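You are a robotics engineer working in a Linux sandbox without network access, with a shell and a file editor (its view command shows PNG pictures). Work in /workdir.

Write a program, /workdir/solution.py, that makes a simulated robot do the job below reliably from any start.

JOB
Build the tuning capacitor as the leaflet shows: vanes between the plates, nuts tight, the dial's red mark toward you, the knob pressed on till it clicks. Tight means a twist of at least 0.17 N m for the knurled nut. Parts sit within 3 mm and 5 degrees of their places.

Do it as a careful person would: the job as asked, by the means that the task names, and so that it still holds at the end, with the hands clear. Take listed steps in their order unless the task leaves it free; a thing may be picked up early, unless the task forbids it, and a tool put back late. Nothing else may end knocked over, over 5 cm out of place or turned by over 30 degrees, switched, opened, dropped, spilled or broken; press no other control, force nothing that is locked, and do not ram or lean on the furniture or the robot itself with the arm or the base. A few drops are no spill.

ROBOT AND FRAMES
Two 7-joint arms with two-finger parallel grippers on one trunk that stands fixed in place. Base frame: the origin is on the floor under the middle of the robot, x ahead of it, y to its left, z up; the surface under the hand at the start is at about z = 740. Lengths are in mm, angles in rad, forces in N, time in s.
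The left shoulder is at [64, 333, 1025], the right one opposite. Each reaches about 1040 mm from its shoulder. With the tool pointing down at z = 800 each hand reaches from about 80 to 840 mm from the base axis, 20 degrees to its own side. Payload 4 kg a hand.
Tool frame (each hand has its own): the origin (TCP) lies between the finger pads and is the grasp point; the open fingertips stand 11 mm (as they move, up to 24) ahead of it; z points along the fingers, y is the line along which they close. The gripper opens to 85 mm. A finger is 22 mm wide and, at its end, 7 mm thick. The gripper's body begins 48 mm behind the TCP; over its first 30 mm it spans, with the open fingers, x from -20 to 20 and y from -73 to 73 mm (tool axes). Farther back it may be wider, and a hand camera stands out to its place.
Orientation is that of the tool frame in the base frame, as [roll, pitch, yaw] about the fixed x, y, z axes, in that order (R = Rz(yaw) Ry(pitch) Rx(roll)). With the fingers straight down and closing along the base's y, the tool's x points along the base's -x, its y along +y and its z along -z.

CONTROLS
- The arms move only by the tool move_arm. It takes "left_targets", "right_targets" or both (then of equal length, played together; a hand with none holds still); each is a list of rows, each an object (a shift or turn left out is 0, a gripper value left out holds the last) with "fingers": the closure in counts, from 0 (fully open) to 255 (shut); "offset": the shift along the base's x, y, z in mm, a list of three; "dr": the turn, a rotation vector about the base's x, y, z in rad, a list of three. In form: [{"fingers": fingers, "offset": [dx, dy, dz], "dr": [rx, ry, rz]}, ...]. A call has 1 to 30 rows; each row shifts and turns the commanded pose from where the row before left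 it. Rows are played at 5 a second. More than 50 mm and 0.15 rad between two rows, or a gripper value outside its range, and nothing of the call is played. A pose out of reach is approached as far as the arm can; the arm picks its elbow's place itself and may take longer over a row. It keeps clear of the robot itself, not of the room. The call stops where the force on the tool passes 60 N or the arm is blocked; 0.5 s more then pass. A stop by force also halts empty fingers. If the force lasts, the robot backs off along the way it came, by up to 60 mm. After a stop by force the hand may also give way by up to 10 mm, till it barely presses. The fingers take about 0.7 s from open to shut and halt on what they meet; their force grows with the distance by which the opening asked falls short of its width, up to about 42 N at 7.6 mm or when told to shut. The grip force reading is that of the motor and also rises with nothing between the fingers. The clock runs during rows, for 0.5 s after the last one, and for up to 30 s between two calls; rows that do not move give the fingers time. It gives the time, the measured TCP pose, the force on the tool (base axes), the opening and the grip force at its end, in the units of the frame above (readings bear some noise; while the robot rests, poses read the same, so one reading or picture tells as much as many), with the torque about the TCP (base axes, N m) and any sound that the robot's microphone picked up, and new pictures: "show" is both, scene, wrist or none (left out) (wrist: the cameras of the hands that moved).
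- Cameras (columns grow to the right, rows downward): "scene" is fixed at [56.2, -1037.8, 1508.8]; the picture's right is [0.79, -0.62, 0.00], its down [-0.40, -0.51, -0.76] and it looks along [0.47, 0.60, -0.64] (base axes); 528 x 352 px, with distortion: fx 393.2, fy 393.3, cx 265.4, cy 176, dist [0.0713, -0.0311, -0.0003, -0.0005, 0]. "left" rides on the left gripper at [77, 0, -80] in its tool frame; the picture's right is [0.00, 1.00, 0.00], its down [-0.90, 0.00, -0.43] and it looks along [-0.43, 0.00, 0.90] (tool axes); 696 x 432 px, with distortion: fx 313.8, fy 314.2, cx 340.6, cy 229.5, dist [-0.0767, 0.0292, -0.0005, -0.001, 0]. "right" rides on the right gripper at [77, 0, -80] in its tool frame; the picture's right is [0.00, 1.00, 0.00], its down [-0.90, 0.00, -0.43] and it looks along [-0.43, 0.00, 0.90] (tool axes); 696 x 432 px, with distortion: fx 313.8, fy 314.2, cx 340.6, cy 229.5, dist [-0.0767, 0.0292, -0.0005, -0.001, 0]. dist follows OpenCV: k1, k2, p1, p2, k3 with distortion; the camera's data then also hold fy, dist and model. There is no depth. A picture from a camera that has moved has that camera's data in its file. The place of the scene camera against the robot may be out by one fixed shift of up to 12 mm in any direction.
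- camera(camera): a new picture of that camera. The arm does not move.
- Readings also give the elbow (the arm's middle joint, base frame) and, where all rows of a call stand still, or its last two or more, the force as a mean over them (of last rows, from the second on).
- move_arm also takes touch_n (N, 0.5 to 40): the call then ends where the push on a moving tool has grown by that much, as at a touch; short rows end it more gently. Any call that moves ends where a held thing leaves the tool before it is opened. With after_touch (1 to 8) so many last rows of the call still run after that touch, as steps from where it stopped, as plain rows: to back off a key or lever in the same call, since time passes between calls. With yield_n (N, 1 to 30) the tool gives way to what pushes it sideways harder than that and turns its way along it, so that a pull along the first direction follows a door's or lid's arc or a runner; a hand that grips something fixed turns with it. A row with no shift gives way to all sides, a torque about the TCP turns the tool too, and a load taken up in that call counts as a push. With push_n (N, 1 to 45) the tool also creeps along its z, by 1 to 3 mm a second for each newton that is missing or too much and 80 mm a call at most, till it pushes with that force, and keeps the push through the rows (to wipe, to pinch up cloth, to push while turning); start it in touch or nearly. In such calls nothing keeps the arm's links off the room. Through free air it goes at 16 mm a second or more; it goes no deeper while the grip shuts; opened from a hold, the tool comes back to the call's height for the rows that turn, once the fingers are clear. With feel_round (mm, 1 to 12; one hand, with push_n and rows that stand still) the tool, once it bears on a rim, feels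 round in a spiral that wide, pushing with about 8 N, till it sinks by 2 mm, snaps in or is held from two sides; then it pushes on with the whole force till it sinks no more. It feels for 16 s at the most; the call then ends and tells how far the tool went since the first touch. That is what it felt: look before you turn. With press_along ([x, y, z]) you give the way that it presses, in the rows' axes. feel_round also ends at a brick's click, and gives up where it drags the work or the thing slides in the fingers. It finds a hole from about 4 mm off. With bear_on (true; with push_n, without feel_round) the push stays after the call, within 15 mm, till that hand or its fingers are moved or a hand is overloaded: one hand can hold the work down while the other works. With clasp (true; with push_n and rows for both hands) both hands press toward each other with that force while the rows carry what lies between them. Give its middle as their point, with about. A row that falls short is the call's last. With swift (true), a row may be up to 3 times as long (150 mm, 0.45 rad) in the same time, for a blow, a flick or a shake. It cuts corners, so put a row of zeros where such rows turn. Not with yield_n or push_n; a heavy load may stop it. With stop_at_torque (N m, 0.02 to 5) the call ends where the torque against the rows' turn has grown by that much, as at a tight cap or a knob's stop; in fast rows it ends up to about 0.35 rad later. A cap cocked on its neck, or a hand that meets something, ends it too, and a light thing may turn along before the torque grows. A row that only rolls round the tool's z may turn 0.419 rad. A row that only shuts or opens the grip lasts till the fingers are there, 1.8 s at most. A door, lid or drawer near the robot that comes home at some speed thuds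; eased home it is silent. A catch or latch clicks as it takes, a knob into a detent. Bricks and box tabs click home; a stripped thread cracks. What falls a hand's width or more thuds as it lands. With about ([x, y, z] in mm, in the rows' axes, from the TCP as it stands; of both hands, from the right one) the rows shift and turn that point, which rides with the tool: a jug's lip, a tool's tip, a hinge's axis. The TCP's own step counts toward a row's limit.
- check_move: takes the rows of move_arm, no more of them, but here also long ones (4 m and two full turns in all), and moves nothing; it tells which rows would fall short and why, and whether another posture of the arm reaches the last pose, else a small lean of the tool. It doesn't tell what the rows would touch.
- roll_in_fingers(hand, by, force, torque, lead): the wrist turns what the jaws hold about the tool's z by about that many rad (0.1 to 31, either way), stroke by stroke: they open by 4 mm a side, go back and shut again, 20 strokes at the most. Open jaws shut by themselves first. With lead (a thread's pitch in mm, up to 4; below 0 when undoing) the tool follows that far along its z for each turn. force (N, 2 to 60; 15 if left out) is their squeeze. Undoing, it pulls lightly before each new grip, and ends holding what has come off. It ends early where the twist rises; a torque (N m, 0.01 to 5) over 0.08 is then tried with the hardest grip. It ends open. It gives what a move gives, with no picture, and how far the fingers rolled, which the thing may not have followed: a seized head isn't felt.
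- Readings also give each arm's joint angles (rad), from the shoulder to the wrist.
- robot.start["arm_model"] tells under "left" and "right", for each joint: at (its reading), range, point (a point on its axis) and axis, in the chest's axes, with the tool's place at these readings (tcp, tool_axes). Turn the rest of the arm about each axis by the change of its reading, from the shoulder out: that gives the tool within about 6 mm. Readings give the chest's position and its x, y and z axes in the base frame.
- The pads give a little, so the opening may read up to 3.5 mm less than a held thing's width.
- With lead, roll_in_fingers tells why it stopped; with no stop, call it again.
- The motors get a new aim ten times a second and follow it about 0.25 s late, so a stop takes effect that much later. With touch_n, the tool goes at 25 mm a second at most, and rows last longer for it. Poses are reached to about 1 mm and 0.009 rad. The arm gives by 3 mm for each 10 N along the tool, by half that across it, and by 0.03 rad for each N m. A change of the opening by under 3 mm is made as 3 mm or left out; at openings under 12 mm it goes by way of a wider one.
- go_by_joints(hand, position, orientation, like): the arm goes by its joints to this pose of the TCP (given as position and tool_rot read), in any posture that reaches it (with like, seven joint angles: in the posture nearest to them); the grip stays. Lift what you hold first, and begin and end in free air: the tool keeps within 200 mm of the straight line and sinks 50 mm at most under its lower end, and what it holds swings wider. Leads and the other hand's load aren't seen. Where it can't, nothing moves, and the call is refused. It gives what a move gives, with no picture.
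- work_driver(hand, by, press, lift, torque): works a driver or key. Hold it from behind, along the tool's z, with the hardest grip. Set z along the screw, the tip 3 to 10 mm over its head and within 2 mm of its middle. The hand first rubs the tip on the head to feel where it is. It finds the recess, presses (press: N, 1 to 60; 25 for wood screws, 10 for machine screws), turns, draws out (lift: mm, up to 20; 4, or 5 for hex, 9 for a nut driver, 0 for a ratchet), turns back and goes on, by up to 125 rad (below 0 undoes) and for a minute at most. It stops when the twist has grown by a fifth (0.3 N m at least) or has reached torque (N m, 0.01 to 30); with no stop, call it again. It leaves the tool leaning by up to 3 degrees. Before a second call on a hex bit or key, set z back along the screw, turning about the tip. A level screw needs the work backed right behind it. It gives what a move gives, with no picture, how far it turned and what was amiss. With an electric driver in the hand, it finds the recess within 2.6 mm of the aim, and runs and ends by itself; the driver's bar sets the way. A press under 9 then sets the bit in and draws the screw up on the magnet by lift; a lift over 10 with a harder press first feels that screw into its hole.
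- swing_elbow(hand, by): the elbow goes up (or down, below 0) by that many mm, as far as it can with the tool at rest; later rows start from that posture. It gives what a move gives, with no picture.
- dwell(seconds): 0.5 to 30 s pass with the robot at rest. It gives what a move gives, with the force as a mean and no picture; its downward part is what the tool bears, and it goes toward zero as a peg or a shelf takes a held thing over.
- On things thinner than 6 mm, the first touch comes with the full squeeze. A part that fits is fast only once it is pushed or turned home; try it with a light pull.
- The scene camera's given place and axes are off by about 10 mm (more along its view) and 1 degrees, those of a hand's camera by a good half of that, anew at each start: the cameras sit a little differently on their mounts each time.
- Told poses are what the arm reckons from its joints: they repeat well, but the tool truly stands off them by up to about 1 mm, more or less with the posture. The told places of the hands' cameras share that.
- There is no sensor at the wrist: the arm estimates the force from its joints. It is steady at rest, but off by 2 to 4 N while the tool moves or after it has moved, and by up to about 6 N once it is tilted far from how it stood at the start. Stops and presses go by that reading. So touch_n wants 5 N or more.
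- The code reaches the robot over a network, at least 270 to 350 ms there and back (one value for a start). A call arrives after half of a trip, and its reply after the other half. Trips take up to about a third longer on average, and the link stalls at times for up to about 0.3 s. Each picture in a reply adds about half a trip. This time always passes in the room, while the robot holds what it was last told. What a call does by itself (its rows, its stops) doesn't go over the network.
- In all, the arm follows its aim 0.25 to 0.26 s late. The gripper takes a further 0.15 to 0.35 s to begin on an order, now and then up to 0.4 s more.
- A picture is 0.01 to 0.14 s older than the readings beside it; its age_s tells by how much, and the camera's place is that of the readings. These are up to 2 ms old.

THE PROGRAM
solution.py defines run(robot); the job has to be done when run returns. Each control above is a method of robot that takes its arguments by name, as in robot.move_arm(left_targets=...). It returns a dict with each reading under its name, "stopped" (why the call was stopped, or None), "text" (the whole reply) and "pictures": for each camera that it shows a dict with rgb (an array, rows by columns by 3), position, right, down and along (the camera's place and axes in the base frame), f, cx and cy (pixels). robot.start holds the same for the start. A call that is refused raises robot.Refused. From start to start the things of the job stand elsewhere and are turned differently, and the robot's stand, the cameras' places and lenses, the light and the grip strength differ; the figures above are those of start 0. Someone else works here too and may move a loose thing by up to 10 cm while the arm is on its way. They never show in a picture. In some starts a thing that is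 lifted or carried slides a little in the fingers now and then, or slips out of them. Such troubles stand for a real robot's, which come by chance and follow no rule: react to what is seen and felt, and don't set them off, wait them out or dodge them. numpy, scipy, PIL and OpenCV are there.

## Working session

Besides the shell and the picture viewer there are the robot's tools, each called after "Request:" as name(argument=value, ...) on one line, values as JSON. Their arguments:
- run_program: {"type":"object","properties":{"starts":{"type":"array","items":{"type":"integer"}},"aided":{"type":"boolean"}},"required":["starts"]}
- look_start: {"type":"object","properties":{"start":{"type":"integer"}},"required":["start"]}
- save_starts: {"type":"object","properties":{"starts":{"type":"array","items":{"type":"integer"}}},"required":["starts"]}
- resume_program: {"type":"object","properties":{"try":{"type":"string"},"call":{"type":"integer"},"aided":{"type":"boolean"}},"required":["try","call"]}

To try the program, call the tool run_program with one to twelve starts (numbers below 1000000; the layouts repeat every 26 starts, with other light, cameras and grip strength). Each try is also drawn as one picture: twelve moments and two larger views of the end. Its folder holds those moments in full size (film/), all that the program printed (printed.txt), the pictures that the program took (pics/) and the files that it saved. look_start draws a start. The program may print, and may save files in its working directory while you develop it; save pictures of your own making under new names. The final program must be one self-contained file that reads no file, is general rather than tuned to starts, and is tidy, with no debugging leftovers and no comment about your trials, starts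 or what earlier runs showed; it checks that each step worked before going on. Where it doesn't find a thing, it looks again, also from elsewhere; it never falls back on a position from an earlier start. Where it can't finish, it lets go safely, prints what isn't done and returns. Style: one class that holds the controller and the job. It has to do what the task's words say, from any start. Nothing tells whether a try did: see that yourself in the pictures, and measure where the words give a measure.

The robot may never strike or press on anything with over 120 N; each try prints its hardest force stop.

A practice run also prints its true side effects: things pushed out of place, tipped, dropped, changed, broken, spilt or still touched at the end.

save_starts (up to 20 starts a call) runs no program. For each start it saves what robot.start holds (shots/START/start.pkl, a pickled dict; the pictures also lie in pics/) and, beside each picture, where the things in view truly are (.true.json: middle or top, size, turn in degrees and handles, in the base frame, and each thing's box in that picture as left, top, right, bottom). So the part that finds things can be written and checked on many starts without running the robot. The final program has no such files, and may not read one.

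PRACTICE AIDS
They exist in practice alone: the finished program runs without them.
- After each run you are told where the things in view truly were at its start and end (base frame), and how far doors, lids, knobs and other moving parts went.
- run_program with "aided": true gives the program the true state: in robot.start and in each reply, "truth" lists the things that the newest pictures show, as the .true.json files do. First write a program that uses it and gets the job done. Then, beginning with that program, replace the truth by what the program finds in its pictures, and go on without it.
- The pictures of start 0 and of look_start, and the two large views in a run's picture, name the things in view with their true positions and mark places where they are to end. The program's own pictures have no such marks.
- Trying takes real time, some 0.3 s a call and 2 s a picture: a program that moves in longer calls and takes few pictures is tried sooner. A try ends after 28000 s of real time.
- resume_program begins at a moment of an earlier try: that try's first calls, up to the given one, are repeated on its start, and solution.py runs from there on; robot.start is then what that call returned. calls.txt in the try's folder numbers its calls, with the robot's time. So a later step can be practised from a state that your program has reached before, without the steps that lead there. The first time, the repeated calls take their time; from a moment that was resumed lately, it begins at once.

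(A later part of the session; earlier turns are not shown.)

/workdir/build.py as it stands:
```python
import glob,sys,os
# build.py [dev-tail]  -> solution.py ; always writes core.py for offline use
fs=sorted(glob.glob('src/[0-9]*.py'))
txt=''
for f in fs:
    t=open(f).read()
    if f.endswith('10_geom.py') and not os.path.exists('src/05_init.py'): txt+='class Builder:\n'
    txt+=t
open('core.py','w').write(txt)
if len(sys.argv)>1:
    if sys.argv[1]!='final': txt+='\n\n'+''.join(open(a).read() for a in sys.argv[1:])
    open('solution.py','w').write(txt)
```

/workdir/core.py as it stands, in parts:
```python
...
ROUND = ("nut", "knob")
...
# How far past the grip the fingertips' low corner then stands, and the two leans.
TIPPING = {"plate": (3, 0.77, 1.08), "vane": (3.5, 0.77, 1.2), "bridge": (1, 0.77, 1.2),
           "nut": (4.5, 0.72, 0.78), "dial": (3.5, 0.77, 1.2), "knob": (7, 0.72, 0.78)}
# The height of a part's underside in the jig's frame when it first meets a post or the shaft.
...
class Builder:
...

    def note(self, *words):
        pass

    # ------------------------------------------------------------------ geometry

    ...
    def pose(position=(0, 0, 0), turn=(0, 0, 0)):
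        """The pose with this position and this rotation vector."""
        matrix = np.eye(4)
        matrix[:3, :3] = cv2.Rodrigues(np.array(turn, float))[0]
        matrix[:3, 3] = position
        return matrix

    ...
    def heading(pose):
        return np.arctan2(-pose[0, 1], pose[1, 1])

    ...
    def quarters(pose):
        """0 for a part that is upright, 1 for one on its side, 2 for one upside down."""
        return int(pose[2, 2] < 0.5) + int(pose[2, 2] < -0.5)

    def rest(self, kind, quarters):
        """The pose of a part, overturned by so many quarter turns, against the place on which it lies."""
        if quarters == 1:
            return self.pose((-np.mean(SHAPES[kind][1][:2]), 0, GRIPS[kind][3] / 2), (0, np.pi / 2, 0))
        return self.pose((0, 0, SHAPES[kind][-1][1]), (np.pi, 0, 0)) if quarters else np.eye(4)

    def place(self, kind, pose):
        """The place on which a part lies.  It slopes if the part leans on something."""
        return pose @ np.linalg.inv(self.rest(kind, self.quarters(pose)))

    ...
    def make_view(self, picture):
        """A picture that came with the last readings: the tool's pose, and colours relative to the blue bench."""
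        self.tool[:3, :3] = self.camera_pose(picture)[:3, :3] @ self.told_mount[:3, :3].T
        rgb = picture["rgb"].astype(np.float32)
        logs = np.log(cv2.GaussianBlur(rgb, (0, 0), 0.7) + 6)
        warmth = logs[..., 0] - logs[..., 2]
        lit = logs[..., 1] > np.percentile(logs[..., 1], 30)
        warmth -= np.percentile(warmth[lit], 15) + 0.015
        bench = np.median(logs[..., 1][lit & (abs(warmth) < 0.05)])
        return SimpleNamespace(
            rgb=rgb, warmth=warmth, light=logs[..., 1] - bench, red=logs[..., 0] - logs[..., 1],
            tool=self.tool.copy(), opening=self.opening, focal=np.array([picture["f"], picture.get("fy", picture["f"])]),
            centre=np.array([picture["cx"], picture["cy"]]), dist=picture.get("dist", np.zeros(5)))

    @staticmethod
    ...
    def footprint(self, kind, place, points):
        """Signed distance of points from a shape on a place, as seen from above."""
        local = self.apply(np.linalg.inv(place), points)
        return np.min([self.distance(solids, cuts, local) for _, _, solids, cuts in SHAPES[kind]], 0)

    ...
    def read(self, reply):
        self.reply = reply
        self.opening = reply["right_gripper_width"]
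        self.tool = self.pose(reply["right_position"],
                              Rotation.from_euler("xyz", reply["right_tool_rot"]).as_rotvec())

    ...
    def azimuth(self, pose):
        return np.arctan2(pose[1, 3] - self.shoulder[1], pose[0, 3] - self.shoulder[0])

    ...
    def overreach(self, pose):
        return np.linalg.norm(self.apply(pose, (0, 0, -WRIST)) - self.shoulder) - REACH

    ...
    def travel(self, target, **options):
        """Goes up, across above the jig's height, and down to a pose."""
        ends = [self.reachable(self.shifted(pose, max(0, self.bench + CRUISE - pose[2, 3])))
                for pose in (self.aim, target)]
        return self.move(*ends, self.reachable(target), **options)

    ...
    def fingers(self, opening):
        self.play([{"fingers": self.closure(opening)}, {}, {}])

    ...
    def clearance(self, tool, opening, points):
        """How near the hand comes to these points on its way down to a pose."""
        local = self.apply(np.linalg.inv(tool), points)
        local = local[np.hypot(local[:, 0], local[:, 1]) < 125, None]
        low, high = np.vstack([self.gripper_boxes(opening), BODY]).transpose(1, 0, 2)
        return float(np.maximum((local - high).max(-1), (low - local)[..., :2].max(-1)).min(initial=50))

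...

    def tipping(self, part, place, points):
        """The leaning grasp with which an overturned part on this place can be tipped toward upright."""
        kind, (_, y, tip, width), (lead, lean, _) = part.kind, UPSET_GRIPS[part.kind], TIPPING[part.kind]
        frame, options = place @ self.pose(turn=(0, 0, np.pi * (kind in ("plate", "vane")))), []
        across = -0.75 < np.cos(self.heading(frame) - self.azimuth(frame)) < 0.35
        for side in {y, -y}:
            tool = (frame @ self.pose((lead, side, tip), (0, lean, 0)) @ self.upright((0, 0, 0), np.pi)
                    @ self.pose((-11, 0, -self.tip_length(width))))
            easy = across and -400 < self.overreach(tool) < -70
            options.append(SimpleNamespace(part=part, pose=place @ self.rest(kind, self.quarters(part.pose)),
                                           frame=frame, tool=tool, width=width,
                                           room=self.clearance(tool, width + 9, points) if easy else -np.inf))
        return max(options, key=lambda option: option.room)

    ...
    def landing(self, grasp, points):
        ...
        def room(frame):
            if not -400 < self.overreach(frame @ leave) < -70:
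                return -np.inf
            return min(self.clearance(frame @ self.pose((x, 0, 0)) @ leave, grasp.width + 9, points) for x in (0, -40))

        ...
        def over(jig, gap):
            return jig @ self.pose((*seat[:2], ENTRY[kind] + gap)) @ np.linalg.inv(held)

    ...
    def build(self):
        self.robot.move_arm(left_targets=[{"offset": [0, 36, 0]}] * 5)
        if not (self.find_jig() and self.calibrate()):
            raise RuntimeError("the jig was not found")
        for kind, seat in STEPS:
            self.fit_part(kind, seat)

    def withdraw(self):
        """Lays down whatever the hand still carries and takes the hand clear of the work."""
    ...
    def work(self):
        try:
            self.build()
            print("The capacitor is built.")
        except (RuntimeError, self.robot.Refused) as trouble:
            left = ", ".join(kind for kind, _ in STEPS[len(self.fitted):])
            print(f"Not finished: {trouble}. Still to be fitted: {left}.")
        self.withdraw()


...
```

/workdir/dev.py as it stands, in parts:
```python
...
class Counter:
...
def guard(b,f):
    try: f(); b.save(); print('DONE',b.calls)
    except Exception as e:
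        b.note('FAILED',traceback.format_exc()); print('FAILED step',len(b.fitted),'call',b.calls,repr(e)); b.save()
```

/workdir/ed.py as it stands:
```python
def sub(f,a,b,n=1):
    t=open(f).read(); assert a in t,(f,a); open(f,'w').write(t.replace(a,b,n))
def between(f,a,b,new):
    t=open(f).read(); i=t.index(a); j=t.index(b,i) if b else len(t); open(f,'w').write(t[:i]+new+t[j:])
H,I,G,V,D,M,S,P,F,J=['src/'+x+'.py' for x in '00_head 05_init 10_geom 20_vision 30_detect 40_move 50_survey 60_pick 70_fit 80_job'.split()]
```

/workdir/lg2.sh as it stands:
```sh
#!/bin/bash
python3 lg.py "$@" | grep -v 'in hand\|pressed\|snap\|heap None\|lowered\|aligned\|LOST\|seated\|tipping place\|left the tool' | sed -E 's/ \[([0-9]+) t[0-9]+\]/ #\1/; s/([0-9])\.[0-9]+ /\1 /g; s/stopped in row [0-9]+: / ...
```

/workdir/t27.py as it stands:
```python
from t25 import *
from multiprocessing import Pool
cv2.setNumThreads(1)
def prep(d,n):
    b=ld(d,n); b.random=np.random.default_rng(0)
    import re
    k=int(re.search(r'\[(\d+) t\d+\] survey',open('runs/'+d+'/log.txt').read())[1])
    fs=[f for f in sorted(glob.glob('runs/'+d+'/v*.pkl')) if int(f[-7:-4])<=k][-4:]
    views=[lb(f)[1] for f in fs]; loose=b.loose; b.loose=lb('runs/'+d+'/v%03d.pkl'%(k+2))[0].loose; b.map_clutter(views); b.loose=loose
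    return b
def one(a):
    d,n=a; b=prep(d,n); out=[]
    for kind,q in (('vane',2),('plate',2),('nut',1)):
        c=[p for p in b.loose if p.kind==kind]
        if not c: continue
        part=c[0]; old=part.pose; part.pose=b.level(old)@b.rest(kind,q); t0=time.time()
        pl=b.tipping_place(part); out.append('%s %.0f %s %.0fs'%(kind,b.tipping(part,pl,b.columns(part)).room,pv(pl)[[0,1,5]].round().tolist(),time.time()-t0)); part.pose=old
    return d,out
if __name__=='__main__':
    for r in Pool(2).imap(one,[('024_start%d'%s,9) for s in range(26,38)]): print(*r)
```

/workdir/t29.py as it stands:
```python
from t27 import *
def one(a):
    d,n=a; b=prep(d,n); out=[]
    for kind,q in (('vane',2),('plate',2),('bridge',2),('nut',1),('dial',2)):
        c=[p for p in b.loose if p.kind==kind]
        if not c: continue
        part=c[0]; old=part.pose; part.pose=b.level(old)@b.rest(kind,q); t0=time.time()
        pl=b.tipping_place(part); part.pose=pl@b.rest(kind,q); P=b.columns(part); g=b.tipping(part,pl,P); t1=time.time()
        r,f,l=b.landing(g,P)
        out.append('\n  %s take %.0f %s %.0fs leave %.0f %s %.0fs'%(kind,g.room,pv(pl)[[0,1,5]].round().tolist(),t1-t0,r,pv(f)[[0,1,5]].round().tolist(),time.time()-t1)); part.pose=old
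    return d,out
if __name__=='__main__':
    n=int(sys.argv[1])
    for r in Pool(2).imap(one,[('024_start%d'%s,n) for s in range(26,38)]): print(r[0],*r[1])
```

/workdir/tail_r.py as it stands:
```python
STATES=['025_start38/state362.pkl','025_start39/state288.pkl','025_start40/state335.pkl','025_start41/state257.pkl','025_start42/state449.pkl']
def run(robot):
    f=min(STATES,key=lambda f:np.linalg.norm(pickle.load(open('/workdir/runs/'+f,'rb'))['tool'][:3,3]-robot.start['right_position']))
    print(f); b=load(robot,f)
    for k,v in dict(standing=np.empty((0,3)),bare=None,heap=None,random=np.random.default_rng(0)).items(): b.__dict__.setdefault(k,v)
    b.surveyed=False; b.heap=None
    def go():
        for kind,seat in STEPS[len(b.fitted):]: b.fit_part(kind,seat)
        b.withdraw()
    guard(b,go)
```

```bash
cd /workdir && python3 lg.py 026_start39 | sed -n 1,40p | grep -v 'heap None' | cut -c1-220 | head -32; echo; W=150 ./lg2.sh 027_start41 | grep -v TOUCH | head -70
```

```text
===== 026_start39
 9 vane [296 t607] survey 4 () 7 ((vane 2 1.7 [684.3 -566.8 739.4 0 0 174]))
 9 vane [298 t617] tip over vane 2 [684.4 -567.7 739.3 0 0 174.6] -inf
 9 vane [303 t625] roomiest 17.7 [664.9 -589.6 739.5 0 0 47]
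 9 vane [305 t635] set down vane [664.9 -589.6 739.5 0 0 47] [1.2 0.7 -0.8 0.1 -0.1 -0.1]
 9 vane [309 t642] tip over vane 2 [664.2 -591 739.3 0 0 41.1] 19.3
 9 vane [309 t642] roomiest 12.5 [664.9 -589.6 739.5 0 0 29]
 9 vane [316 t661]    > stopped in row 30: the held thing left the tool (heard: thud) F (-0.9 0.9 1.7) w 0 at [663.6 -589.1 148.9]
 9 vane [316 t661] LOST the part slipped out of the fingers
 9 vane [324 t684] survey 4 () 7 ((vane 2 1.8 [718.3 -582.4 739.4 0 0 96.3]))
 9 vane [326 t692] tip over vane 2 [718.2 -583.8 739.4 0 0 96.4] -inf
 9 vane [331 t701] roomiest 17.2 [664.9 -589.6 739.5 0 0 47]
 9 vane [333 t710] set down vane [664.9 -589.6 739.5 0 0 47] [0.5 -0.5 -0.2 0 0.2 0.4]
 9 vane [337 t716] tip over vane 2 [665.8 -590.9 739.3 0 0 46.5] 16.9
 9 vane [337 t716] roomiest 13 [664.9 -589.6 739.5 0 0 29]
 9 vane [343 t729]    > stopped in row 3: the held thing left the tool () F (1 0.1 1.1) w 41.2 at [658.7 -598.6 49.7]
 9 vane [343 t729] LOST the part slipped out of the fingers
 9 vane [351 t750] survey 4 () 7 ((vane 2 1.7 [665.2 -589.6 739.4 0 0 30]))
 9 vane [353 t758] tip over vane 2 [665.1 -590.7 739.3 0 0 30.3] 18.6
 9 vane [353 t758] roomiest 12.5 [664.9 -589.6 739.5 0 0 29]
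 9 vane [362 t783] tipped [0.5 -0.3 -0.6 0 0.1 0.1] (-1.3 1.5 -0.9 1.4 -0.5 0.4 2.1) (142 -742.1 1052.0)
 9 vane [367 t798] approach vane [664.9 -589.6 739.5 0 0 29] [658.1 -593.1 739.4 0 0 29.2] 1.8 39.6 0 7
 10 plate [395 t846] in hand plate 0.8 [-0.7 0.5 -2.3 4.8 2.6 0.4]
 12 nut [436 t912]    > stopped in row 5: the held thing left the tool () F (-0.9 0.7 0.4) w 0 at [471.5 -674.7 151.7]
 12 nut [436 t912] LOST the part slipped out of the fingers
 12 nut [444 t935] heap (24 [600.9 -401.6 739.5])
 12 nut [444 t935] survey 4 () 4 ()
 12 nut [459 t973]    > stopped in row 6: TOUCH () F (-0.1 -1.3 2.1) w 23.6 at [593 -507.4 112.9]
 12 nut [459 t973] lowered [17.7 -37.4 85.9 -0.1 0.1 -0]
 13 nut [492 t1254]    > stopped in row 6: TOUCH () F (-0.3 -1.2 1.0) w 23.6 at [593 -432.5 112.6]
 13 nut [492 t1254] lowered [18.4 36.7 85.8 -0.1 0 0.2]
 14 dial [525 t1554] in hand dial 0.6 [-0.2 -0.2 0 0.2 0 -0]

===== 027_start41
 7 vane #265 survey 4 () 9 ((vane 2 1 [358 -653 739 0 0 -160.6]) (vane 0 1 [487 -509 743 -1 -50 3.6]))
 7 vane #267 approach vane [487 -509 743 -1 -50 3.6] None None 9 0 8
 7 vane #269 tip over vane 2 [359 -655 739 0 0 -160.5] -inf
 7 vane #274 roomiest 16 [344 -680 739 0 0 59.4]
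 7 vane #276 set down vane [344 -680 739 0 0 59.4] [0 -0 0 -0 0 0.2]
 7 vane #280 tip over vane 2 [343 -679 739 0 0 57.8] 26.2
 7 vane #280 roomiest 15 [284 -650 739 0 0 -121.6]
 7 vane #290 approach vane [343 -679 747 157 87 0] [354 -679 747 148 101 0] 1 29 0 8
 7 vane #290 tip over vane 2 [354 -679 739 0 0 68.4] -inf
 7 vane #295 roomiest 16 [344 -680 739 0 0 59.4]
 7 vane #297 set down vane [344 -680 739 0 0 59.4] [0 -0 -0 0 0 -0]
 7 vane #301 tip over vane 2 [344 -681 739 0 0 59.7] -inf
 7 vane #306 roomiest 16 [344 -680 739 0 0 59.4]
 7 vane #308 set down vane [344 -680 739 0 0 59.4] [0 -0 0 0 0 0]
 7 vane #312 tip over vane 2 [344 -679 739 0 0 58.9] 25.5
 7 vane #312 roomiest 15 [284 -650 739 0 0 -121.6]
 7 vane #322 approach vane [344 -679 747 156 88 0] [354 -679 747 149 100 0] 1 28 0 8
 7 vane #322 tip over vane 2 [354 -679 739 0 0 67.5] -inf
 7 vane #327 roomiest 16 [344 -680 739 0 0 59.4]
 7 vane #329 set down vane [344 -680 739 0 0 59.4] [-0 0 0 0 0 -0]
 7 vane #333 tip over vane 2 [344 -679 739 0 0 59.3] 25.5
 7 vane #333 roomiest 15 [284 -650 739 0 0 -121.6]
 7 vane #343 approach vane [344 -679 747 156 89 0] None None 28 0 8
 7 vane #345 approach vane [373 -676 748 119 129 7] [373 -676 748 119 130 7.2] 1 0 0 8
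 7 vane #347 approach vane [373 -676 748 119 130 7.2] [374 -675 747 125 128 0] 1 0 0 8
 7 vane #347 tip over vane 2 [374 -675 739 0 0 91.3] -inf
 7 vane #353 roomiest 16 [344 -680 739 0 0 59.4]
 7 vane #355 set down vane [344 -680 739 0 0 59.4] [-0 0 -0 -0 0 0]
 7 vane #359 tip over vane 2 [344 -679 739 0 0 62.5] -inf
 7 vane #364 roomiest 16 [344 -680 739 0 0 59.4]
 7 vane #366 set down vane [344 -680 739 0 0 59.4] [-0 0 -0 0 0 -0.2]
 7 vane #370 tip over vane 2 [345 -680 739 0 0 61.6] -inf
 7 vane #375 roomiest 16 [344 -680 739 0 0 59.4]
 7 vane #377 set down vane [344 -680 739 0 0 59.4] [0 0 -0 0 0 -0.2]
 7 vane #381 tip over vane 2 [345 -680 739 0 0 59.1] 25.6
 7 vane #381 roomiest 15 [284 -650 739 0 0 -121.6]
 7 vane #391 approach vane [345 -680 747 156 88 0] [340 -670 747 164 72 0] 1 29 0 8
 7 vane #391 tip over vane 2 [340 -670 739 0 0 47.8] 26.3
 7 vane #391 roomiest 15 [284 -650 739 0 0 -121.6]
 7 vane #418 survey 10 () 9 ((vane 0 1 [488 -512 741 -4 -49 5.6]))
 7 vane #420 approach vane [488 -512 741 -4 -49 5.6] None None 9 0 8
 7 vane #429 set down vane [324 -610 739 0 0 -162.1] [-0 -0 -0 0 0 0]
 9 vane #481 survey 4 () 7 ((vane 0 1 [488 -509 745 -1 -50 3.8]))
 9 vane #483 approach vane [488 -509 745 -1 -50 3.8] None None 9 0 6
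 9 vane #486 pull out [492 -508 753.6] 3 67 [9 6 1 -1 1 -0.7] 17.6
 9 vane #495 survey 4 () 7 ((vane 2 1 [459 -487 739 0 0 -178.2]))
 9 vane #497 approach vane [459 -487 747 2 -179 -0] [460 -488 747 4 -179 -0] 1 -6 0 7
 9 vane #497 tip over vane 2 [460 -488 739 0 0 -177.3] -inf
 9 vane #500 pull out [451 -489 746.2] 4 65 [0 0 0 -0 0 -0] 51.2
 9 vane #503 set down vane [384 -550 739 0 0 24.7] [0 -0 -0 -0 0 -0.1]
 9 vane #514 survey 4 () 7 ((vane 2 1 [389 -548 739 0 0 173.5]))
 9 vane #516 tip over vane 2 [390 -549 739 0 0 173.9] -inf
 9 vane #521 roomiest 27 [404 -560 739 0 0 56.6]
 9 vane #523 set down vane [404 -560 739 0 0 56.6] [-1 0 0 -0 -0 0]
 9 vane #527 tip over vane 2 [405 -558 739 0 0 56.5] 25.9
 9 vane #527 roomiest 12 [404 -560 739 0 0 -85.3]
 9 vane #537 approach vane [405 -558 747 158 85 0] [400 -549 747 169 60 0] 1 48 0 7
 9 vane #537 tip over vane 2 [400 -549 739 0 0 39] 18.9
 9 vane #537 roomiest 12 [404 -560 739 0 0 -85.3]
 9 vane #547 approach vane [400 -549 747 169 60 0] [398 -540 747 174 44 0] 1 36 0 7
 9 vane #547 tip over vane 2 [398 -540 739 0 0 28.7] 16.5
 9 vane #547 roomiest 12 [404 -530 739 0 0 37.2]
 9 vane #562 survey 4 () 7 ((vane 2 1 [388 -556 739 0 0 74.8]))
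 9 vane #564 tip over vane 2 [388 -557 739 0 0 74.5] 20.1
 9 vane #564 roomiest 13 [374 -560 739 0 0 -87.7]
 9 vane #574 approach vane [388 -557 747 143 109 0] [397 -555 747 133 121 0] 1 44 0 7
 9 vane #574 tip over vane 2 [397 -555 739 0 0 84.5] -inf
 9 vane #579 roomiest 25 [404 -560 739 0 0 56.6]
 9 vane #581 set down vane [404 -560 739 0 0 56.6] [-0 -0 0 -0 0 0.1]
```

```bash
cd /workdir && for r in 028_start42 029_start38 030_start40; do W=170 ./lg2.sh $r | sed 's/stops so far: [0-9]//' | grep -v 'TOUCH\|>  ()' | head -24; done
```

```text
===== 028_start42
 9 vane #457 survey 4 () 7 ((vane 2 1 [645 -561 739 0 0 -153]))
 9 vane #459 approach vane [645 -561 748 41 -175 -0] [645 -562 748 40 -175 -0] 1 -9 0 7
 9 vane #462 pull out [637 -566 746.5] 4 55 [1 -0 0 0 0 0] 35.9
 9 vane #465 set down vane [585 -649 739 0 0 124.4] [0 0 0 0 0 -0]
 9 vane #476 survey 4 () 7 ((vane 2 1 [592 -643 739 0 0 -153.9]))
 9 vane #478 tip over vane 2 [592 -644 739 0 0 -153.3] -inf
 9 vane #483 roomiest 15 [595 -649 739 0 0 39.3]
 9 vane #485 set down vane [595 -649 739 0 0 39.3] [1 -0 -0 0 -0 -0]
 9 vane #489 tip over vane 2 [594 -650 739 0 0 38.7] 13.9
 9 vane #489 roomiest 12 [595 -679 739 0 0 34]
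 9 vane #506 survey 4 () 7 ()
 11 bridge #563 survey 4 () 5 ()
 15 knob #684 set down knob [585 -729 739 0 0 59.9] [0 -0 -0 -0 0 0]
===== 029_start38
 9 vane #382 survey 10 (knob) 6 ((vane 0 1 [638 -637 744 5 -34 -20]))
 9 vane #393 pull out [644 -640 750.8] 4 65 [0 -0 -0 0 -0 0] 36.0
 9 vane #396 set down vane [665 -529 739 0 0 139] [0 -0 -0 -0 -0 0]
 9 vane #407 survey 4 () 7 ()
===== 030_start40
 9 vane #355 survey 10 (dial) 6 ((plate 2 1 [531 -394 739 0 0 -85]) (vane 0 1 [650 -607 746 -0 -23 99.6]))
 9 vane #357 approach vane [650 -607 746 -0 -23 99.6] None None 39 0 6
 9 vane #377 survey 10 (dial) 6 ((plate 2 1 [531 -394 739 0 0 -84.9]) (vane 0 1 [649 -607 746 -0 -22 99.7]))
 9 vane #379 approach vane [649 -607 746 -0 -22 99.7] None None 39 0 6
 9 vane #399 survey 10 (dial) 6 ((plate 2 1 [531 -394 739 0 0 -84.9]) (vane 0 1 [651 -607 745 -2 -22 100.3]))
 9 vane #401 approach vane [651 -607 745 -2 -22 100.3] None None 38 0 5
 9 vane #404 pull out [648 -599 748.7] 4 50 [-1 0 0 0 0 0.1] 36.5
 9 vane #407 set down vane [554 -630 739 0 0 36.6] [-0 -0 -0 0 0 0]
 9 vane #418 survey 4 () 7 ((plate 2 1 [532 -393 739 0 0 -84.7]))
 10 plate #441 tip over plate 2 [532 -393 739 0 0 -84.8] 19.8
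 10 plate #441 roomiest 25 [514 -350 739 0 0 -39.2]
 10 plate #450 tipped [1 0 -0 -0 -0 0] (1 1 0 2 -0 -0 -1.2) (166 74 1080.2)
```

```bash
cd /workdir && grep -h -A4 'tip over vane' runs/027_start41/log.txt runs/028_start42/log.txt runs/026_start39/log.txt | grep 'take\|>' | sed -E 's/\[[-0-9. ]{20,}\] ([0-9.]+) /\1 /' | cut -c1-200 | head -40; W=150 ./lg2.sh 027_start41 | grep -v TOUCH | sed -n 71,100p
```

```text
[273 t572] take vane 54.00 [0.09 0.24 -0.60 -0.09 0.29 -0.23]
[285 t602] take vane 35.20 [0.44 0.24 -0.47 0.00 0.17 -0.09]
[294 t618] take vane 54.00 [-0.07 -0.39 -0.90 0.44 0.29 -0.07]
[305 t642] take vane 54.00 [-0.04 0.18 0.40 0.09 -0.00 -0.28]
[317 t667]    > stopped in row 3: the held thing left the tool; the commanded pose is now the measured one () F (-3.50 -0.60 1.70) w 35.20 at [339.50 -687.40 25.05]
[317 t667] take vane 35.20 [-0.42 0.64 0.09 -0.03 0.06 0.01]
[326 t684] take vane 54.00 [-0.30 -0.14 -0.75 -0.03 -0.29 -0.02]
[338 t709]    > stopped in row 1: the held thing left the tool; the commanded pose is now the measured one () F (-1.70 -1.70 3.70) w 16.00 at [341.00 -689.10 25.55]
[338 t709] take vane 16.00 [-0.43 -1.30 -0.61 0.16 0.23 0.26]
[352 t749] take vane 53.60 [-0.20 0.52 -0.15 0.09 0.11 -0.14]
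[363 t772] take vane 54.00 [-0.36 -0.47 -0.38 -0.02 -0.11 0.08]
[374 t794] take vane 54.00 [0.04 -0.42 0.40 0.15 -0.00 -0.42]
[386 t820]    > stopped in row 3: the held thing left the tool; the commanded pose is now the measured one () F (-3.40 -1.40 1.60) w 35.20 at [339.90 -688.80 24.85]
[386 t820] take vane 35.20 [-0.20 0.40 0.14 0.06 0.23 0.08]
[396 t840] take vane 54.00 [0.03 0.45 0.20 0.35 0.11 0.32]
[398 t844]    > stopped in row 10: the held thing left the tool; the commanded pose is now the measured one (heard: thud) F (0.20 0.20 0.30) w 0.00 at [306.50 -658.20 152.35]
[520 t1177] take vane 54.00 [-0.51 -0.01 0.39 0.21 0.00 0.29]
[532 t1205] take vane 34.80 [-0.34 -0.05 -1.10 -0.01 0.11 -0.34]
[542 t1225] take vane 35.20 [0.15 0.08 -0.47 0.11 0.00 0.02]
[552 t1244] take vane 54.00 [0.13 -0.35 -0.03 -0.16 -0.17 0.05]
[554 t1248]    > stopped in row 8: the held thing left the tool; the commanded pose is now the measured one (heard: thud) F (-1.00 1.00 0.50) w 4.80 at [398.40 -540.40 148.45]
[569 t1286] take vane 35.20 [-0.22 0.59 -0.53 -0.27 0.00 -0.18]
[578 t1302] take vane 54.00 [0.24 -0.05 -0.45 0.09 0.17 0.10]
[590 t1328] take vane 54.00 [-0.39 -0.12 -0.23 0.05 0.34 -0.04]
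[592 t1331]    > stopped in row 5: the held thing left the tool; the commanded pose is now the measured one () F (-2.60 0.40 0.70) w 41.60 at [402.20 -564.20 118.45]
[606 t1366] take vane 54.00 [0.16 -0.45 -0.42 0.21 0.12 0.23]
[618 t1392] take vane 54.00 [-0.35 -0.01 0.29 0.15 0.11 0.25]
[620 t1399]    > stopped in row 24: the held thing left the tool; the commanded pose is now the measured one () F (-2.20 -2.90 0.80) w 42.00 at [404.50 -550.90 46.35]
[479 t1194]    >  (stops so far: 4) F (0.90 1.10 2.40) w 63.30 at [593.40 -644.40 49.48]
[480 t1196]    >  (stops so far: 4) F (0.30 0.90 2.70) w 63.30 at [592.10 -643.90 30.48]
[481 t1197]    >  (stops so far: 4) F (0.20 0.90 2.90) w 63.30 at [592.80 -644.10 22.58]
[482 t1199]    >  (stops so far: 4) F (0.30 0.80 2.90) w 54.00 at [592.90 -644.20 22.98]
[490 t1225]    >  (stops so far: 4) F (1.60 -0.20 1.80) w 63.60 at [586.80 -657.50 69.08]
[491 t1226]    >  (stops so far: 4) F (1.30 -0.10 1.30) w 63.60 at [573.00 -667.60 43.18]
[492 t1228]    >  (stops so far: 4) F (1.60 -0.90 1.10) w 63.60 at [582.10 -659.80 29.88]
[302 t624] take vane 54.00 [-0.12 -0.22 -0.50 -0.09 0.23 -0.03]
[314 t653] take vane 54.00 [-0.42 -0.27 -0.26 -0.19 0.11 -0.29]
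[316 t661]    > stopped in row 30: the held thing left the tool; the commanded pose is now the measured one (heard: thud) F (-0.90 0.90 1.70) w 0.00 at [663.60 -589.10 148.90]
[330 t700] take vane 54.00 [0.05 -0.48 -0.73 0.09 -0.11 -0.12]
[342 t727] take vane 54.00 [0.28 -0.01 -0.38 0.05 -0.06 -0.04]
 9 vane #585 tip over vane 2 [405 -559 739 0 0 56.8] 25.2
 9 vane #585 roomiest 12 [404 -560 739 0 0 -85.3]
 9 vane #600 survey 4 () 7 ((vane 2 1 [415 -566 739 0 0 -0.8]))
 9 vane #602 tip over vane 2 [414 -566 739 0 0 -1.1] -inf
 9 vane #607 roomiest 26 [404 -560 739 0 0 56.6]
 9 vane #609 set down vane [404 -560 739 0 0 56.6] [0 0 0 0 -0 0.2]
 9 vane #613 tip over vane 2 [404 -560 739 0 0 57.1] 26.1
 9 vane #613 roomiest 18 [404 -560 739 0 0 -85.3]
 9 vane #628 survey 4 () 7 ()
 10 plate #665 survey 4 () 6 ()
```

```bash
cd /workdir && cat > tmp/e6.py <<'EOF'
from ed import *
sub(H,'"vane": (3.5, 0.77, 1.2)','"vane": (0, 0.77, 1.2)')
sub(H,'"dial": (3.5, 0.77, 1.2)','"dial": (1, 0.77, 1.2)')
sub(P,'''        across = -0.75 < np.cos(self.heading(frame) - self.azimuth(frame)) < 0.35
''','''        across = 60 * (0.7 - abs(np.cos(self.heading(frame) - self.azimuth(frame)) + 0.15))
''')
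sub(P,'''            easy = across and -400 < self.overreach(tool) < -70
            options.append(SimpleNamespace(part=part, pose=place @ self.rest(kind, self.quarters(part.pose)),
                                           frame=frame, tool=tool, width=width,
                                           room=self.clearance(tool, width + 9, points) if easy else -np.inf))
''','''            options.append(SimpleNamespace(part=part, pose=place @ self.rest(kind, self.quarters(part.pose)),
                                           frame=frame, tool=tool, width=width,
                                           room=min(across, self.leeway(tool, width + 9, points))))
''')
sub(P,'''    def tipping(self, part, place, points):
''','''    def leeway(self, tool, opening, points):
        """The clearance of a leaning hand, or less if the arm is nearly stretched or folded there."""
        return min(self.clearance(tool, opening, points), (175 - abs(self.overreach(tool) + 235)) / 2)

    def tipping(self, part, place, points):
''')
sub(P,'''            if not -400 < self.overreach(frame @ leave) < -70:
                return -np.inf
            return min(self.clearance(frame''','''            return min(self.leeway(frame''')
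EOF
PYTHONPATH=. python3 tmp/e6.py; sed -i 's/STEPS\[len(b.fitted):\]/STEPS[len(b.fitted):10]/' tail_r.py; python3 build.py dev.py tail_r.py; python3 t29.py 1 | awk '/take/{print $1,$3,$7,$9,$13}' | sort | awk '{printf "%s; ",$0}'
```

```text
bridge 12 0s 12 0s; bridge 15 0s 15 3s; bridge 16 0s 17 1s; bridge 18 0s 13 1s; bridge 18 0s 14 0s; bridge 24 0s 17 1s; bridge 29 0s 13 0s; bridge 33 0s 13 0s; bridge 33 0s 17 0s; bridge 33 0s 17 0s; bridge 33 0s 17 0s; bridge 33 0s 26 0s; dial 12 0s 16 1s; dial 13 0s 16 0s; dial 14 0s 12 1s; dial 14 0s 12 1s; dial 14 0s 15 4s; dial 15 0s 12 0s; dial 16 0s 14 0s; dial 19 0s 15 3s; dial 21 0s 19 2s; dial 21 0s 25 0s; dial 23 0s 13 0s; dial 26 0s 16 3s; nut 17 0s 14 0s; nut 17 0s 17 0s; nut 22 0s 17 0s; nut 22 0s 27 0s; nut 23 0s 15 0s; nut 25 0s 16 0s; nut 25 0s 32 0s; nut 27 0s 20 0s; nut 27 0s 24 0s; nut 33 0s 32 0s; nut 33 0s 34 0s; nut 33 0s 36 0s; plate 12 0s 14 1s; plate 13 0s 16 1s; plate 14 0s 17 2s; plate 15 0s 16 0s; plate 15 0s 30 1s; plate 16 0s 15 0s; plate 17 0s 12 1s; plate 17 0s 15 1s; plate 21 0s 17 0s; plate 23 0s 14 2s; plate 27 0s 15 0s; plate 29 0s 24 0s; vane 14 0s 19 1s; vane 15 0s 17 3s; vane 16 0s 14 0s; vane 18 0s 17 1s; vane 19 0s 13 1s; vane 22 0s 16 1s; vane 24 0s 15 1s; vane 30 0s 13 0s; vane 30 0s 32 0s; vane 32 0s 17 0s; vane 33 0s 17 0s; vane 33 0s 17 0s; 
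```

Request:
resume_program(try="025_start41", call=257)

```text
start 41: the program ran to its end; ended at 804 s after 116 calls; force stops 0; side effects: none; picture: runs/031_start41/film.png
truly, at the start (base frame, mm): stator plate middle [424.0, -339.0, 745.0], turned -92.0 degrees; rotor vane middle [425.0, -551.0, 745.0], turned -85.0 degrees; stator plate middle [460.0, -187.0, 745.0], turned -104.0 degrees; rotor vane middle [464.0, -625.0, 745.0], turned -82.0 degrees; stator plate middle [499.0, -339.0, 745.0], turned -91.0 degrees; rotor vane middle [552.0, -583.0, 745.0], turned -85.0 degrees; stator plate middle [523.0, -196.0, 745.0], turned -93.0 degrees; rotor vane middle [526.0, -687.0, 745.0], turned -101.0 degrees; stator plate middle [599.0, -321.0, 745.0], turned -152.0 degrees; rotor vane middle [666.0, -589.0, 745.0], turned -98.0 degrees; stator plate middle [699.0, -239.0, 745.0], turned 15.0 degrees; ceramic bridge middle [636.0, -473.0, 746.0], turned -85.0 degrees; tuning dial middle [665.0, -693.0, 745.0], turned -3.0 degrees; knurled nut middle [473.0, -760.0, 748.0], turned -155.0 degrees; knurled nut middle [401.0, -650.0, 748.0], turned 83.0 degrees; tuning knob middle [560.0, -759.0, 749.0], turned 123.0 degrees
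truly, at the end (base frame, mm): stator plate middle [543.0, -470.0, 779.0], turned -90.0 degrees; rotor vane middle [533.0, -470.0, 808.0], turned -90.0 degrees; stator plate middle [460.0, -187.0, 745.0], turned -104.0 degrees; rotor vane middle [534.0, -470.0, 781.0], turned -90.0 degrees; stator plate middle [543.0, -470.0, 761.0], turned -90.0 degrees; rotor vane middle [534.0, -470.0, 772.0], turned -90.0 degrees; stator plate middle [543.0, -470.0, 788.0], turned -90.0 degrees; rotor vane middle [534.0, -470.0, 790.0], turned -90.0 degrees; stator plate middle [543.0, -470.0, 770.0], turned -90.0 degrees; rotor vane middle [534.0, -470.0, 799.0], turned -90.0 degrees; stator plate middle [543.0, -470.0, 797.0], turned -90.0 degrees; ceramic bridge middle [657.0, -410.0, 746.0], turned -86.0 degrees; tuning dial middle [665.0, -693.0, 745.0], turned -3.0 degrees; knurled nut middle [473.0, -760.0, 748.0], turned -155.0 degrees; knurled nut middle [401.0, -650.0, 748.0], turned 83.0 degrees; tuning knob middle [560.0, -759.0, 749.0], turned 123.0 degrees
025_start41/state257.pkl
DONE 373
```

Request:
resume_program(try="025_start39", call=288)

```text
start 39: the program ran to its end; ended at 717 s after 56 calls; force stops 0; side effects: none; picture: runs/032_start39/film.png
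truly, at the start (base frame, mm): stator plate middle [481.0, -332.0, 745.0], turned -102.0 degrees; rotor vane middle [449.0, -580.0, 745.0], turned -107.0 degrees; stator plate middle [405.0, -274.0, 745.0], turned -69.0 degrees; rotor vane middle [530.0, -622.0, 745.0], turned -83.0 degrees; stator plate middle [568.0, -344.0, 745.0], turned -83.0 degrees; rotor vane middle [591.0, -578.0, 745.0], turned -80.0 degrees; stator plate middle [527.0, -190.0, 745.0], turned -80.0 degrees; rotor vane middle [594.0, -652.0, 745.0], turned -98.0 degrees; stator plate middle [668.0, -366.0, 745.0], turned -91.0 degrees; rotor vane middle [666.0, -582.0, 745.0], turned -96.0 degrees; stator plate middle [663.0, -237.0, 745.0], turned -57.0 degrees; ceramic bridge middle [458.0, -477.0, 746.0], turned -103.0 degrees; tuning dial middle [684.0, -683.0, 745.0], turned 0.0 degrees; knurled nut middle [468.0, -681.0, 748.0], turned 79.0 degrees; knurled nut middle [524.0, -740.0, 748.0], turned 127.0 degrees; tuning knob middle [601.0, -739.0, 749.0], turned 67.0 degrees
truly, at the end (base frame, mm): stator plate middle [593.0, -470.0, 779.0], turned -90.0 degrees; rotor vane middle [584.0, -470.0, 790.0], turned -90.0 degrees; stator plate middle [388.0, -231.0, 745.0], turned -70.0 degrees; rotor vane middle [584.0, -470.0, 781.0], turned -90.0 degrees; stator plate middle [593.0, -470.0, 761.0], turned -90.0 degrees; rotor vane middle [584.0, -470.0, 772.0], turned -90.0 degrees; stator plate middle [593.0, -470.0, 797.0], turned -89.0 degrees; rotor vane middle [584.0, -470.0, 799.0], turned -90.0 degrees; stator plate middle [593.0, -470.0, 770.0], turned -90.0 degrees; rotor vane middle [584.0, -470.0, 808.0], turned -90.0 degrees; stator plate middle [593.0, -470.0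, 788.0], turned -90.0 degrees; ceramic bridge middle [458.0, -477.0, 746.0], turned -103.0 degrees; tuning dial middle [684.0, -683.0, 745.0], turned 0.0 degrees; knurled nut middle [468.0, -681.0, 748.0], turned 79.0 degrees; knurled nut middle [524.0, -740.0, 748.0], turned 127.0 degrees; tuning knob middle [601.0, -739.0, 749.0], turned 67.0 degrees
025_start39/state288.pkl
DONE 344
```

```bash
cd /workdir && for r in 031_start41 032_start39; do grep -h 'take vane 5\|take vane 3\|tip\|left the\|approach\|pull\|survey' runs/$r/log.txt | sed -E 's/take vane \[[-0-9. ]{20,}\]/take/; s/([0-9])\.[0-9]+ /\1 /g' | cut -c1-150 | head -50; echo; done
```

```text
[265 t547] survey 4 () 9 ((vane 2 1 [359 -653 739 -0 -0 -160.35]) (vane 0 1 [487 -509 745 -1 -50 4.11]))
[267 t557] approach vane [487 -509 745 -1 -50 4.11] None None 9 0 8
[269 t565] approach vane [359 -653 747 30 -177 -0.00] [359 -655 747 30 -177 -0.00] 1 18 0 8
[269 t565] tip over vane 2 [359 -655 739 0 -0 -160.32] 9.28
[278 t590] tipped [0 0 0 0 -0 0.06] (0 1 0 2 0 0 -2.31) (441 -161 1086.10)
[283 t604] approach vane [284 -650 739 -0 -0 -121.63] [287 -641 739 -0 -0 -116.90] 1 40 0 8
[304 t643] approach plate [697 -239 739 0 0 104.76] [699 -238 738 0 0 104.90] 1 30 0 7
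[331 t694] survey 4 () 7 ((vane 0 1 [488 -509 745 -2 -51 4.25]))
[333 t705] approach vane [488 -509 745 -2 -51 4.25] None None 9 0 6
[336 t727] pull out [492 -508 753.68] 3 67 [1 -0 0 0 -0 0.40] 35.60
[350 t762] survey 4 () 7 ()
[352 t770] approach vane [395 -514 739 0 0 3.00] [394 -516 739 0 0 2.86] 1 42 0 7

[296 t608] survey 4 () 7 ((vane 2 1 [684 -566 739 0 0 173.98]))
[298 t617] approach vane [684 -566 747 9 179 0.00] [684 -567 747 8 179 0.00] 1 35 0 7
[298 t617] tip over vane 2 [684 -567 739 0 0 174.80] -107.68
[309 t643] approach vane [664 -589 748 165 71 0.00] [665 -591 747 169 61 0.00] 1 18 0 7
[309 t643] tip over vane 2 [665 -591 739 0 0 40.20] 18.45
[318 t667] tipped [-0 -0 1 -0 0 0.29] (-1 1 -0 1 -0 0 2.24) (150 -739 1057.00)
[323 t682] approach vane [664 -589 739 0 0 29.01] [656 -593 739 0 0 29.17] 1 39 0 7
```

```bash
cd /workdir && cat > build.py <<'EOF'
import glob,sys,os,re
# build.py [dev files | final]  -> solution.py ; always writes core.py for offline use and final.py
txt=''.join(open(f).read() for f in sorted(glob.glob('src/[0-9]*.py')))
open('core.py','w').write(txt)
fin=txt.replace('    def note(self, *words):\n        pass\n\n','')
fin=re.sub(r'(?m)^ +self\.note\(.*\n','',fin).rstrip('\n')+'\n'
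assert 'note(' not in fin
compile(fin,'final','exec'); open('final.py','w').write(fin)
if len(sys.argv)>1:
    open('solution.py','w').write(fin if sys.argv[1]=='final' else txt+'\n\n'+''.join(open(a).read() for a in sys.argv[1:]))
EOF
python3 build.py; wc final.py; awk 'length>120{print FILENAME":"FNR": "length": "$0}' final.py; python3 -m pyflakes final.py 2>&1 | head; python3 -m pycodestyle --max-line-length=120 final.py 2>&1 | head
```

```text
 1242  8156 67937 final.py
final.py:204: 121:             tool=self.tool.copy(), opening=self.opening, focal=np.array([picture["f"], picture.get("fy", picture["f"])]),
final.py:256: 122:                 steps = np.linspace(enter[through], leave[through], 2 + int((leave - enter)[through].max() / 2.5), axis=1)
final.py:453: 122:         """The part that lies about as a guess has it, or None.  A nut mirrors the bench, so its silhouette tells less."""
final.py:469: 124:         least, total = (0.55, 1.28) if quarters == 1 else (0.55, 1.36) if leaning else (0.7, 1.36 if kind in ROUND else 1.5)
final.py:506: 121:         return all(self.footprint(other.kind, self.place(other.kind, other.pose), points).min() > -4 for other in others)
final.py:666: 121:             return level @ self.pose(values[:3], (0, 0, values[3])), self.told_mount @ self.pose(values[4:7], values[7:])
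final.py:791: 123:         """Goes above a grasp with the fingers open for it, higher if there is little room.  Tells whether it got there."""
python3.13: No module named pyflakes
python3.13: No module named pycodestyle
```

```bash
cd /workdir && cat > tmp/e7.py <<'EOF'
from ed import *
sub(V,'''            rgb=rgb, warmth=warmth, light=logs[..., 1] - bench, red=logs[..., 0] - logs[..., 1],
            tool=self.tool.copy(), opening=self.opening, focal=np.array([picture["f"], picture.get("fy", picture["f"])]),
''','''            rgb=rgb, warmth=warmth, light=logs[..., 1] - bench, red=logs[..., 0] - logs[..., 1],
            tool=self.tool.copy(), opening=self.opening,
            focal=np.array([picture["f"], picture.get("fy", picture["f"])]),
''')
sub(V,'''                steps = np.linspace(enter[through], leave[through], 2 + int((leave - enter)[through].max() / 2.5), axis=1)
''','''                count = 2 + int((leave - enter)[through].max() / 2.5)
                steps = np.linspace(enter[through], leave[through], count, axis=1)
''')
sub(D,'''"""The part that lies about as a guess has it, or None.  A nut mirrors the bench, so its silhouette tells less."""''',
'''"""The part that lies about as a guess has it, or None.

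        A nut mirrors the bench, so its silhouette tells less than that of other parts.
        """''')
sub(D,'''        least, total = (0.55, 1.28) if quarters == 1 else (0.55, 1.36) if leaning else (0.7, 1.36 if kind in ROUND else 1.5)
''','''        least = 0.55 if quarters == 1 or leaning else 0.7
        total = 1.28 if quarters == 1 else 1.36 if leaning or kind in ROUND else 1.5
''')
sub(D,'''        return all(self.footprint(other.kind, self.place(other.kind, other.pose), points).min() > -4 for other in others)
''','''        return all(self.footprint(other.kind, self.place(other.kind, other.pose), points).min() > -4
                   for other in others)
''')
sub(S,'''            return level @ self.pose(values[:3], (0, 0, values[3])), self.told_mount @ self.pose(values[4:7], values[7:])
''','''            return (level @ self.pose(values[:3], (0, 0, values[3])),
                    self.told_mount @ self.pose(values[4:7], values[7:]))
''')
sub(P,'''"""Goes above a grasp with the fingers open for it, higher if there is little room.  Tells whether it got there."""''',
'''"""Goes above a grasp with the fingers open for it.  Tells whether it got there."""''')
sub(J,'''        except (RuntimeError, self.robot.Refused) as trouble:
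''','''        except Exception as trouble:
''')
EOF
PYTHONPATH=. python3 tmp/e7.py
cat > tail_d2.py <<'EOF'
class Drop(Dev):
    def plan_drops(self):
        if not hasattr(self,'rng'):
            r=self.rng=np.random.default_rng(int(self.robot.start['pictures']['right']['rgb'].sum())%100000)
            a=list(r.choice(11,4,replace=False)); c=list(11+r.choice(5,3,replace=False))
            self.drops={a[0],a[1],c[0]}; self.over={a[2]:0,a[3]:1,c[1]:int(r.integers(2))}
    def thread(self,kind,held,seat,wary):
        n=len(self.fitted); self.plan_drops()
        if n in self.drops:
            self.drops.discard(n); r=self.rng; u=r.random()
            near=[p for p in self.loose if np.linalg.norm((p.pose-self.jig)[:2,3])<230]
            a=np.arctan2(*(self.tool-self.jig)[1::-1,3]); 
            if u<.55 and near: at=near[r.integers(len(near))].pose[:2,3]+r.normal(0,10,2); how='part'
            else: at=self.jig[:2,3]+r.uniform(70,120)*np.array([np.cos(a),np.sin(a)]); how='jig'
            T=self.aim.copy(); T[:2,3]=at-(self.aim@held)[:2,3]+self.aim[:2,3]; T[2,3]=self.bench+152
            self.travel(T); self.note('DROP',kind,how,at); self.fingers(85)
        return super().thread(kind,held,seat,wary)
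    def lower(self,held,*a):
        n=len(self.fitted); w=self.over.pop(n,None) if self.carried else None
        if w==0: self.note('DROP above'); self.fingers(self.opening+8)
        ok=super().lower(held,*a)
        if w==1: self.note('DROP threaded'); self.fingers(self.opening+8)
        return ok
def run(robot):
    b=Drop(Counter(robot))
    guard(b,lambda:(b.build(),b.withdraw()))
EOF
python3 build.py dev.py tail_d2.py; awk 'length>120{print FILENAME":"FNR": "length": "$0}' final.py
```

```text
(no output)
```

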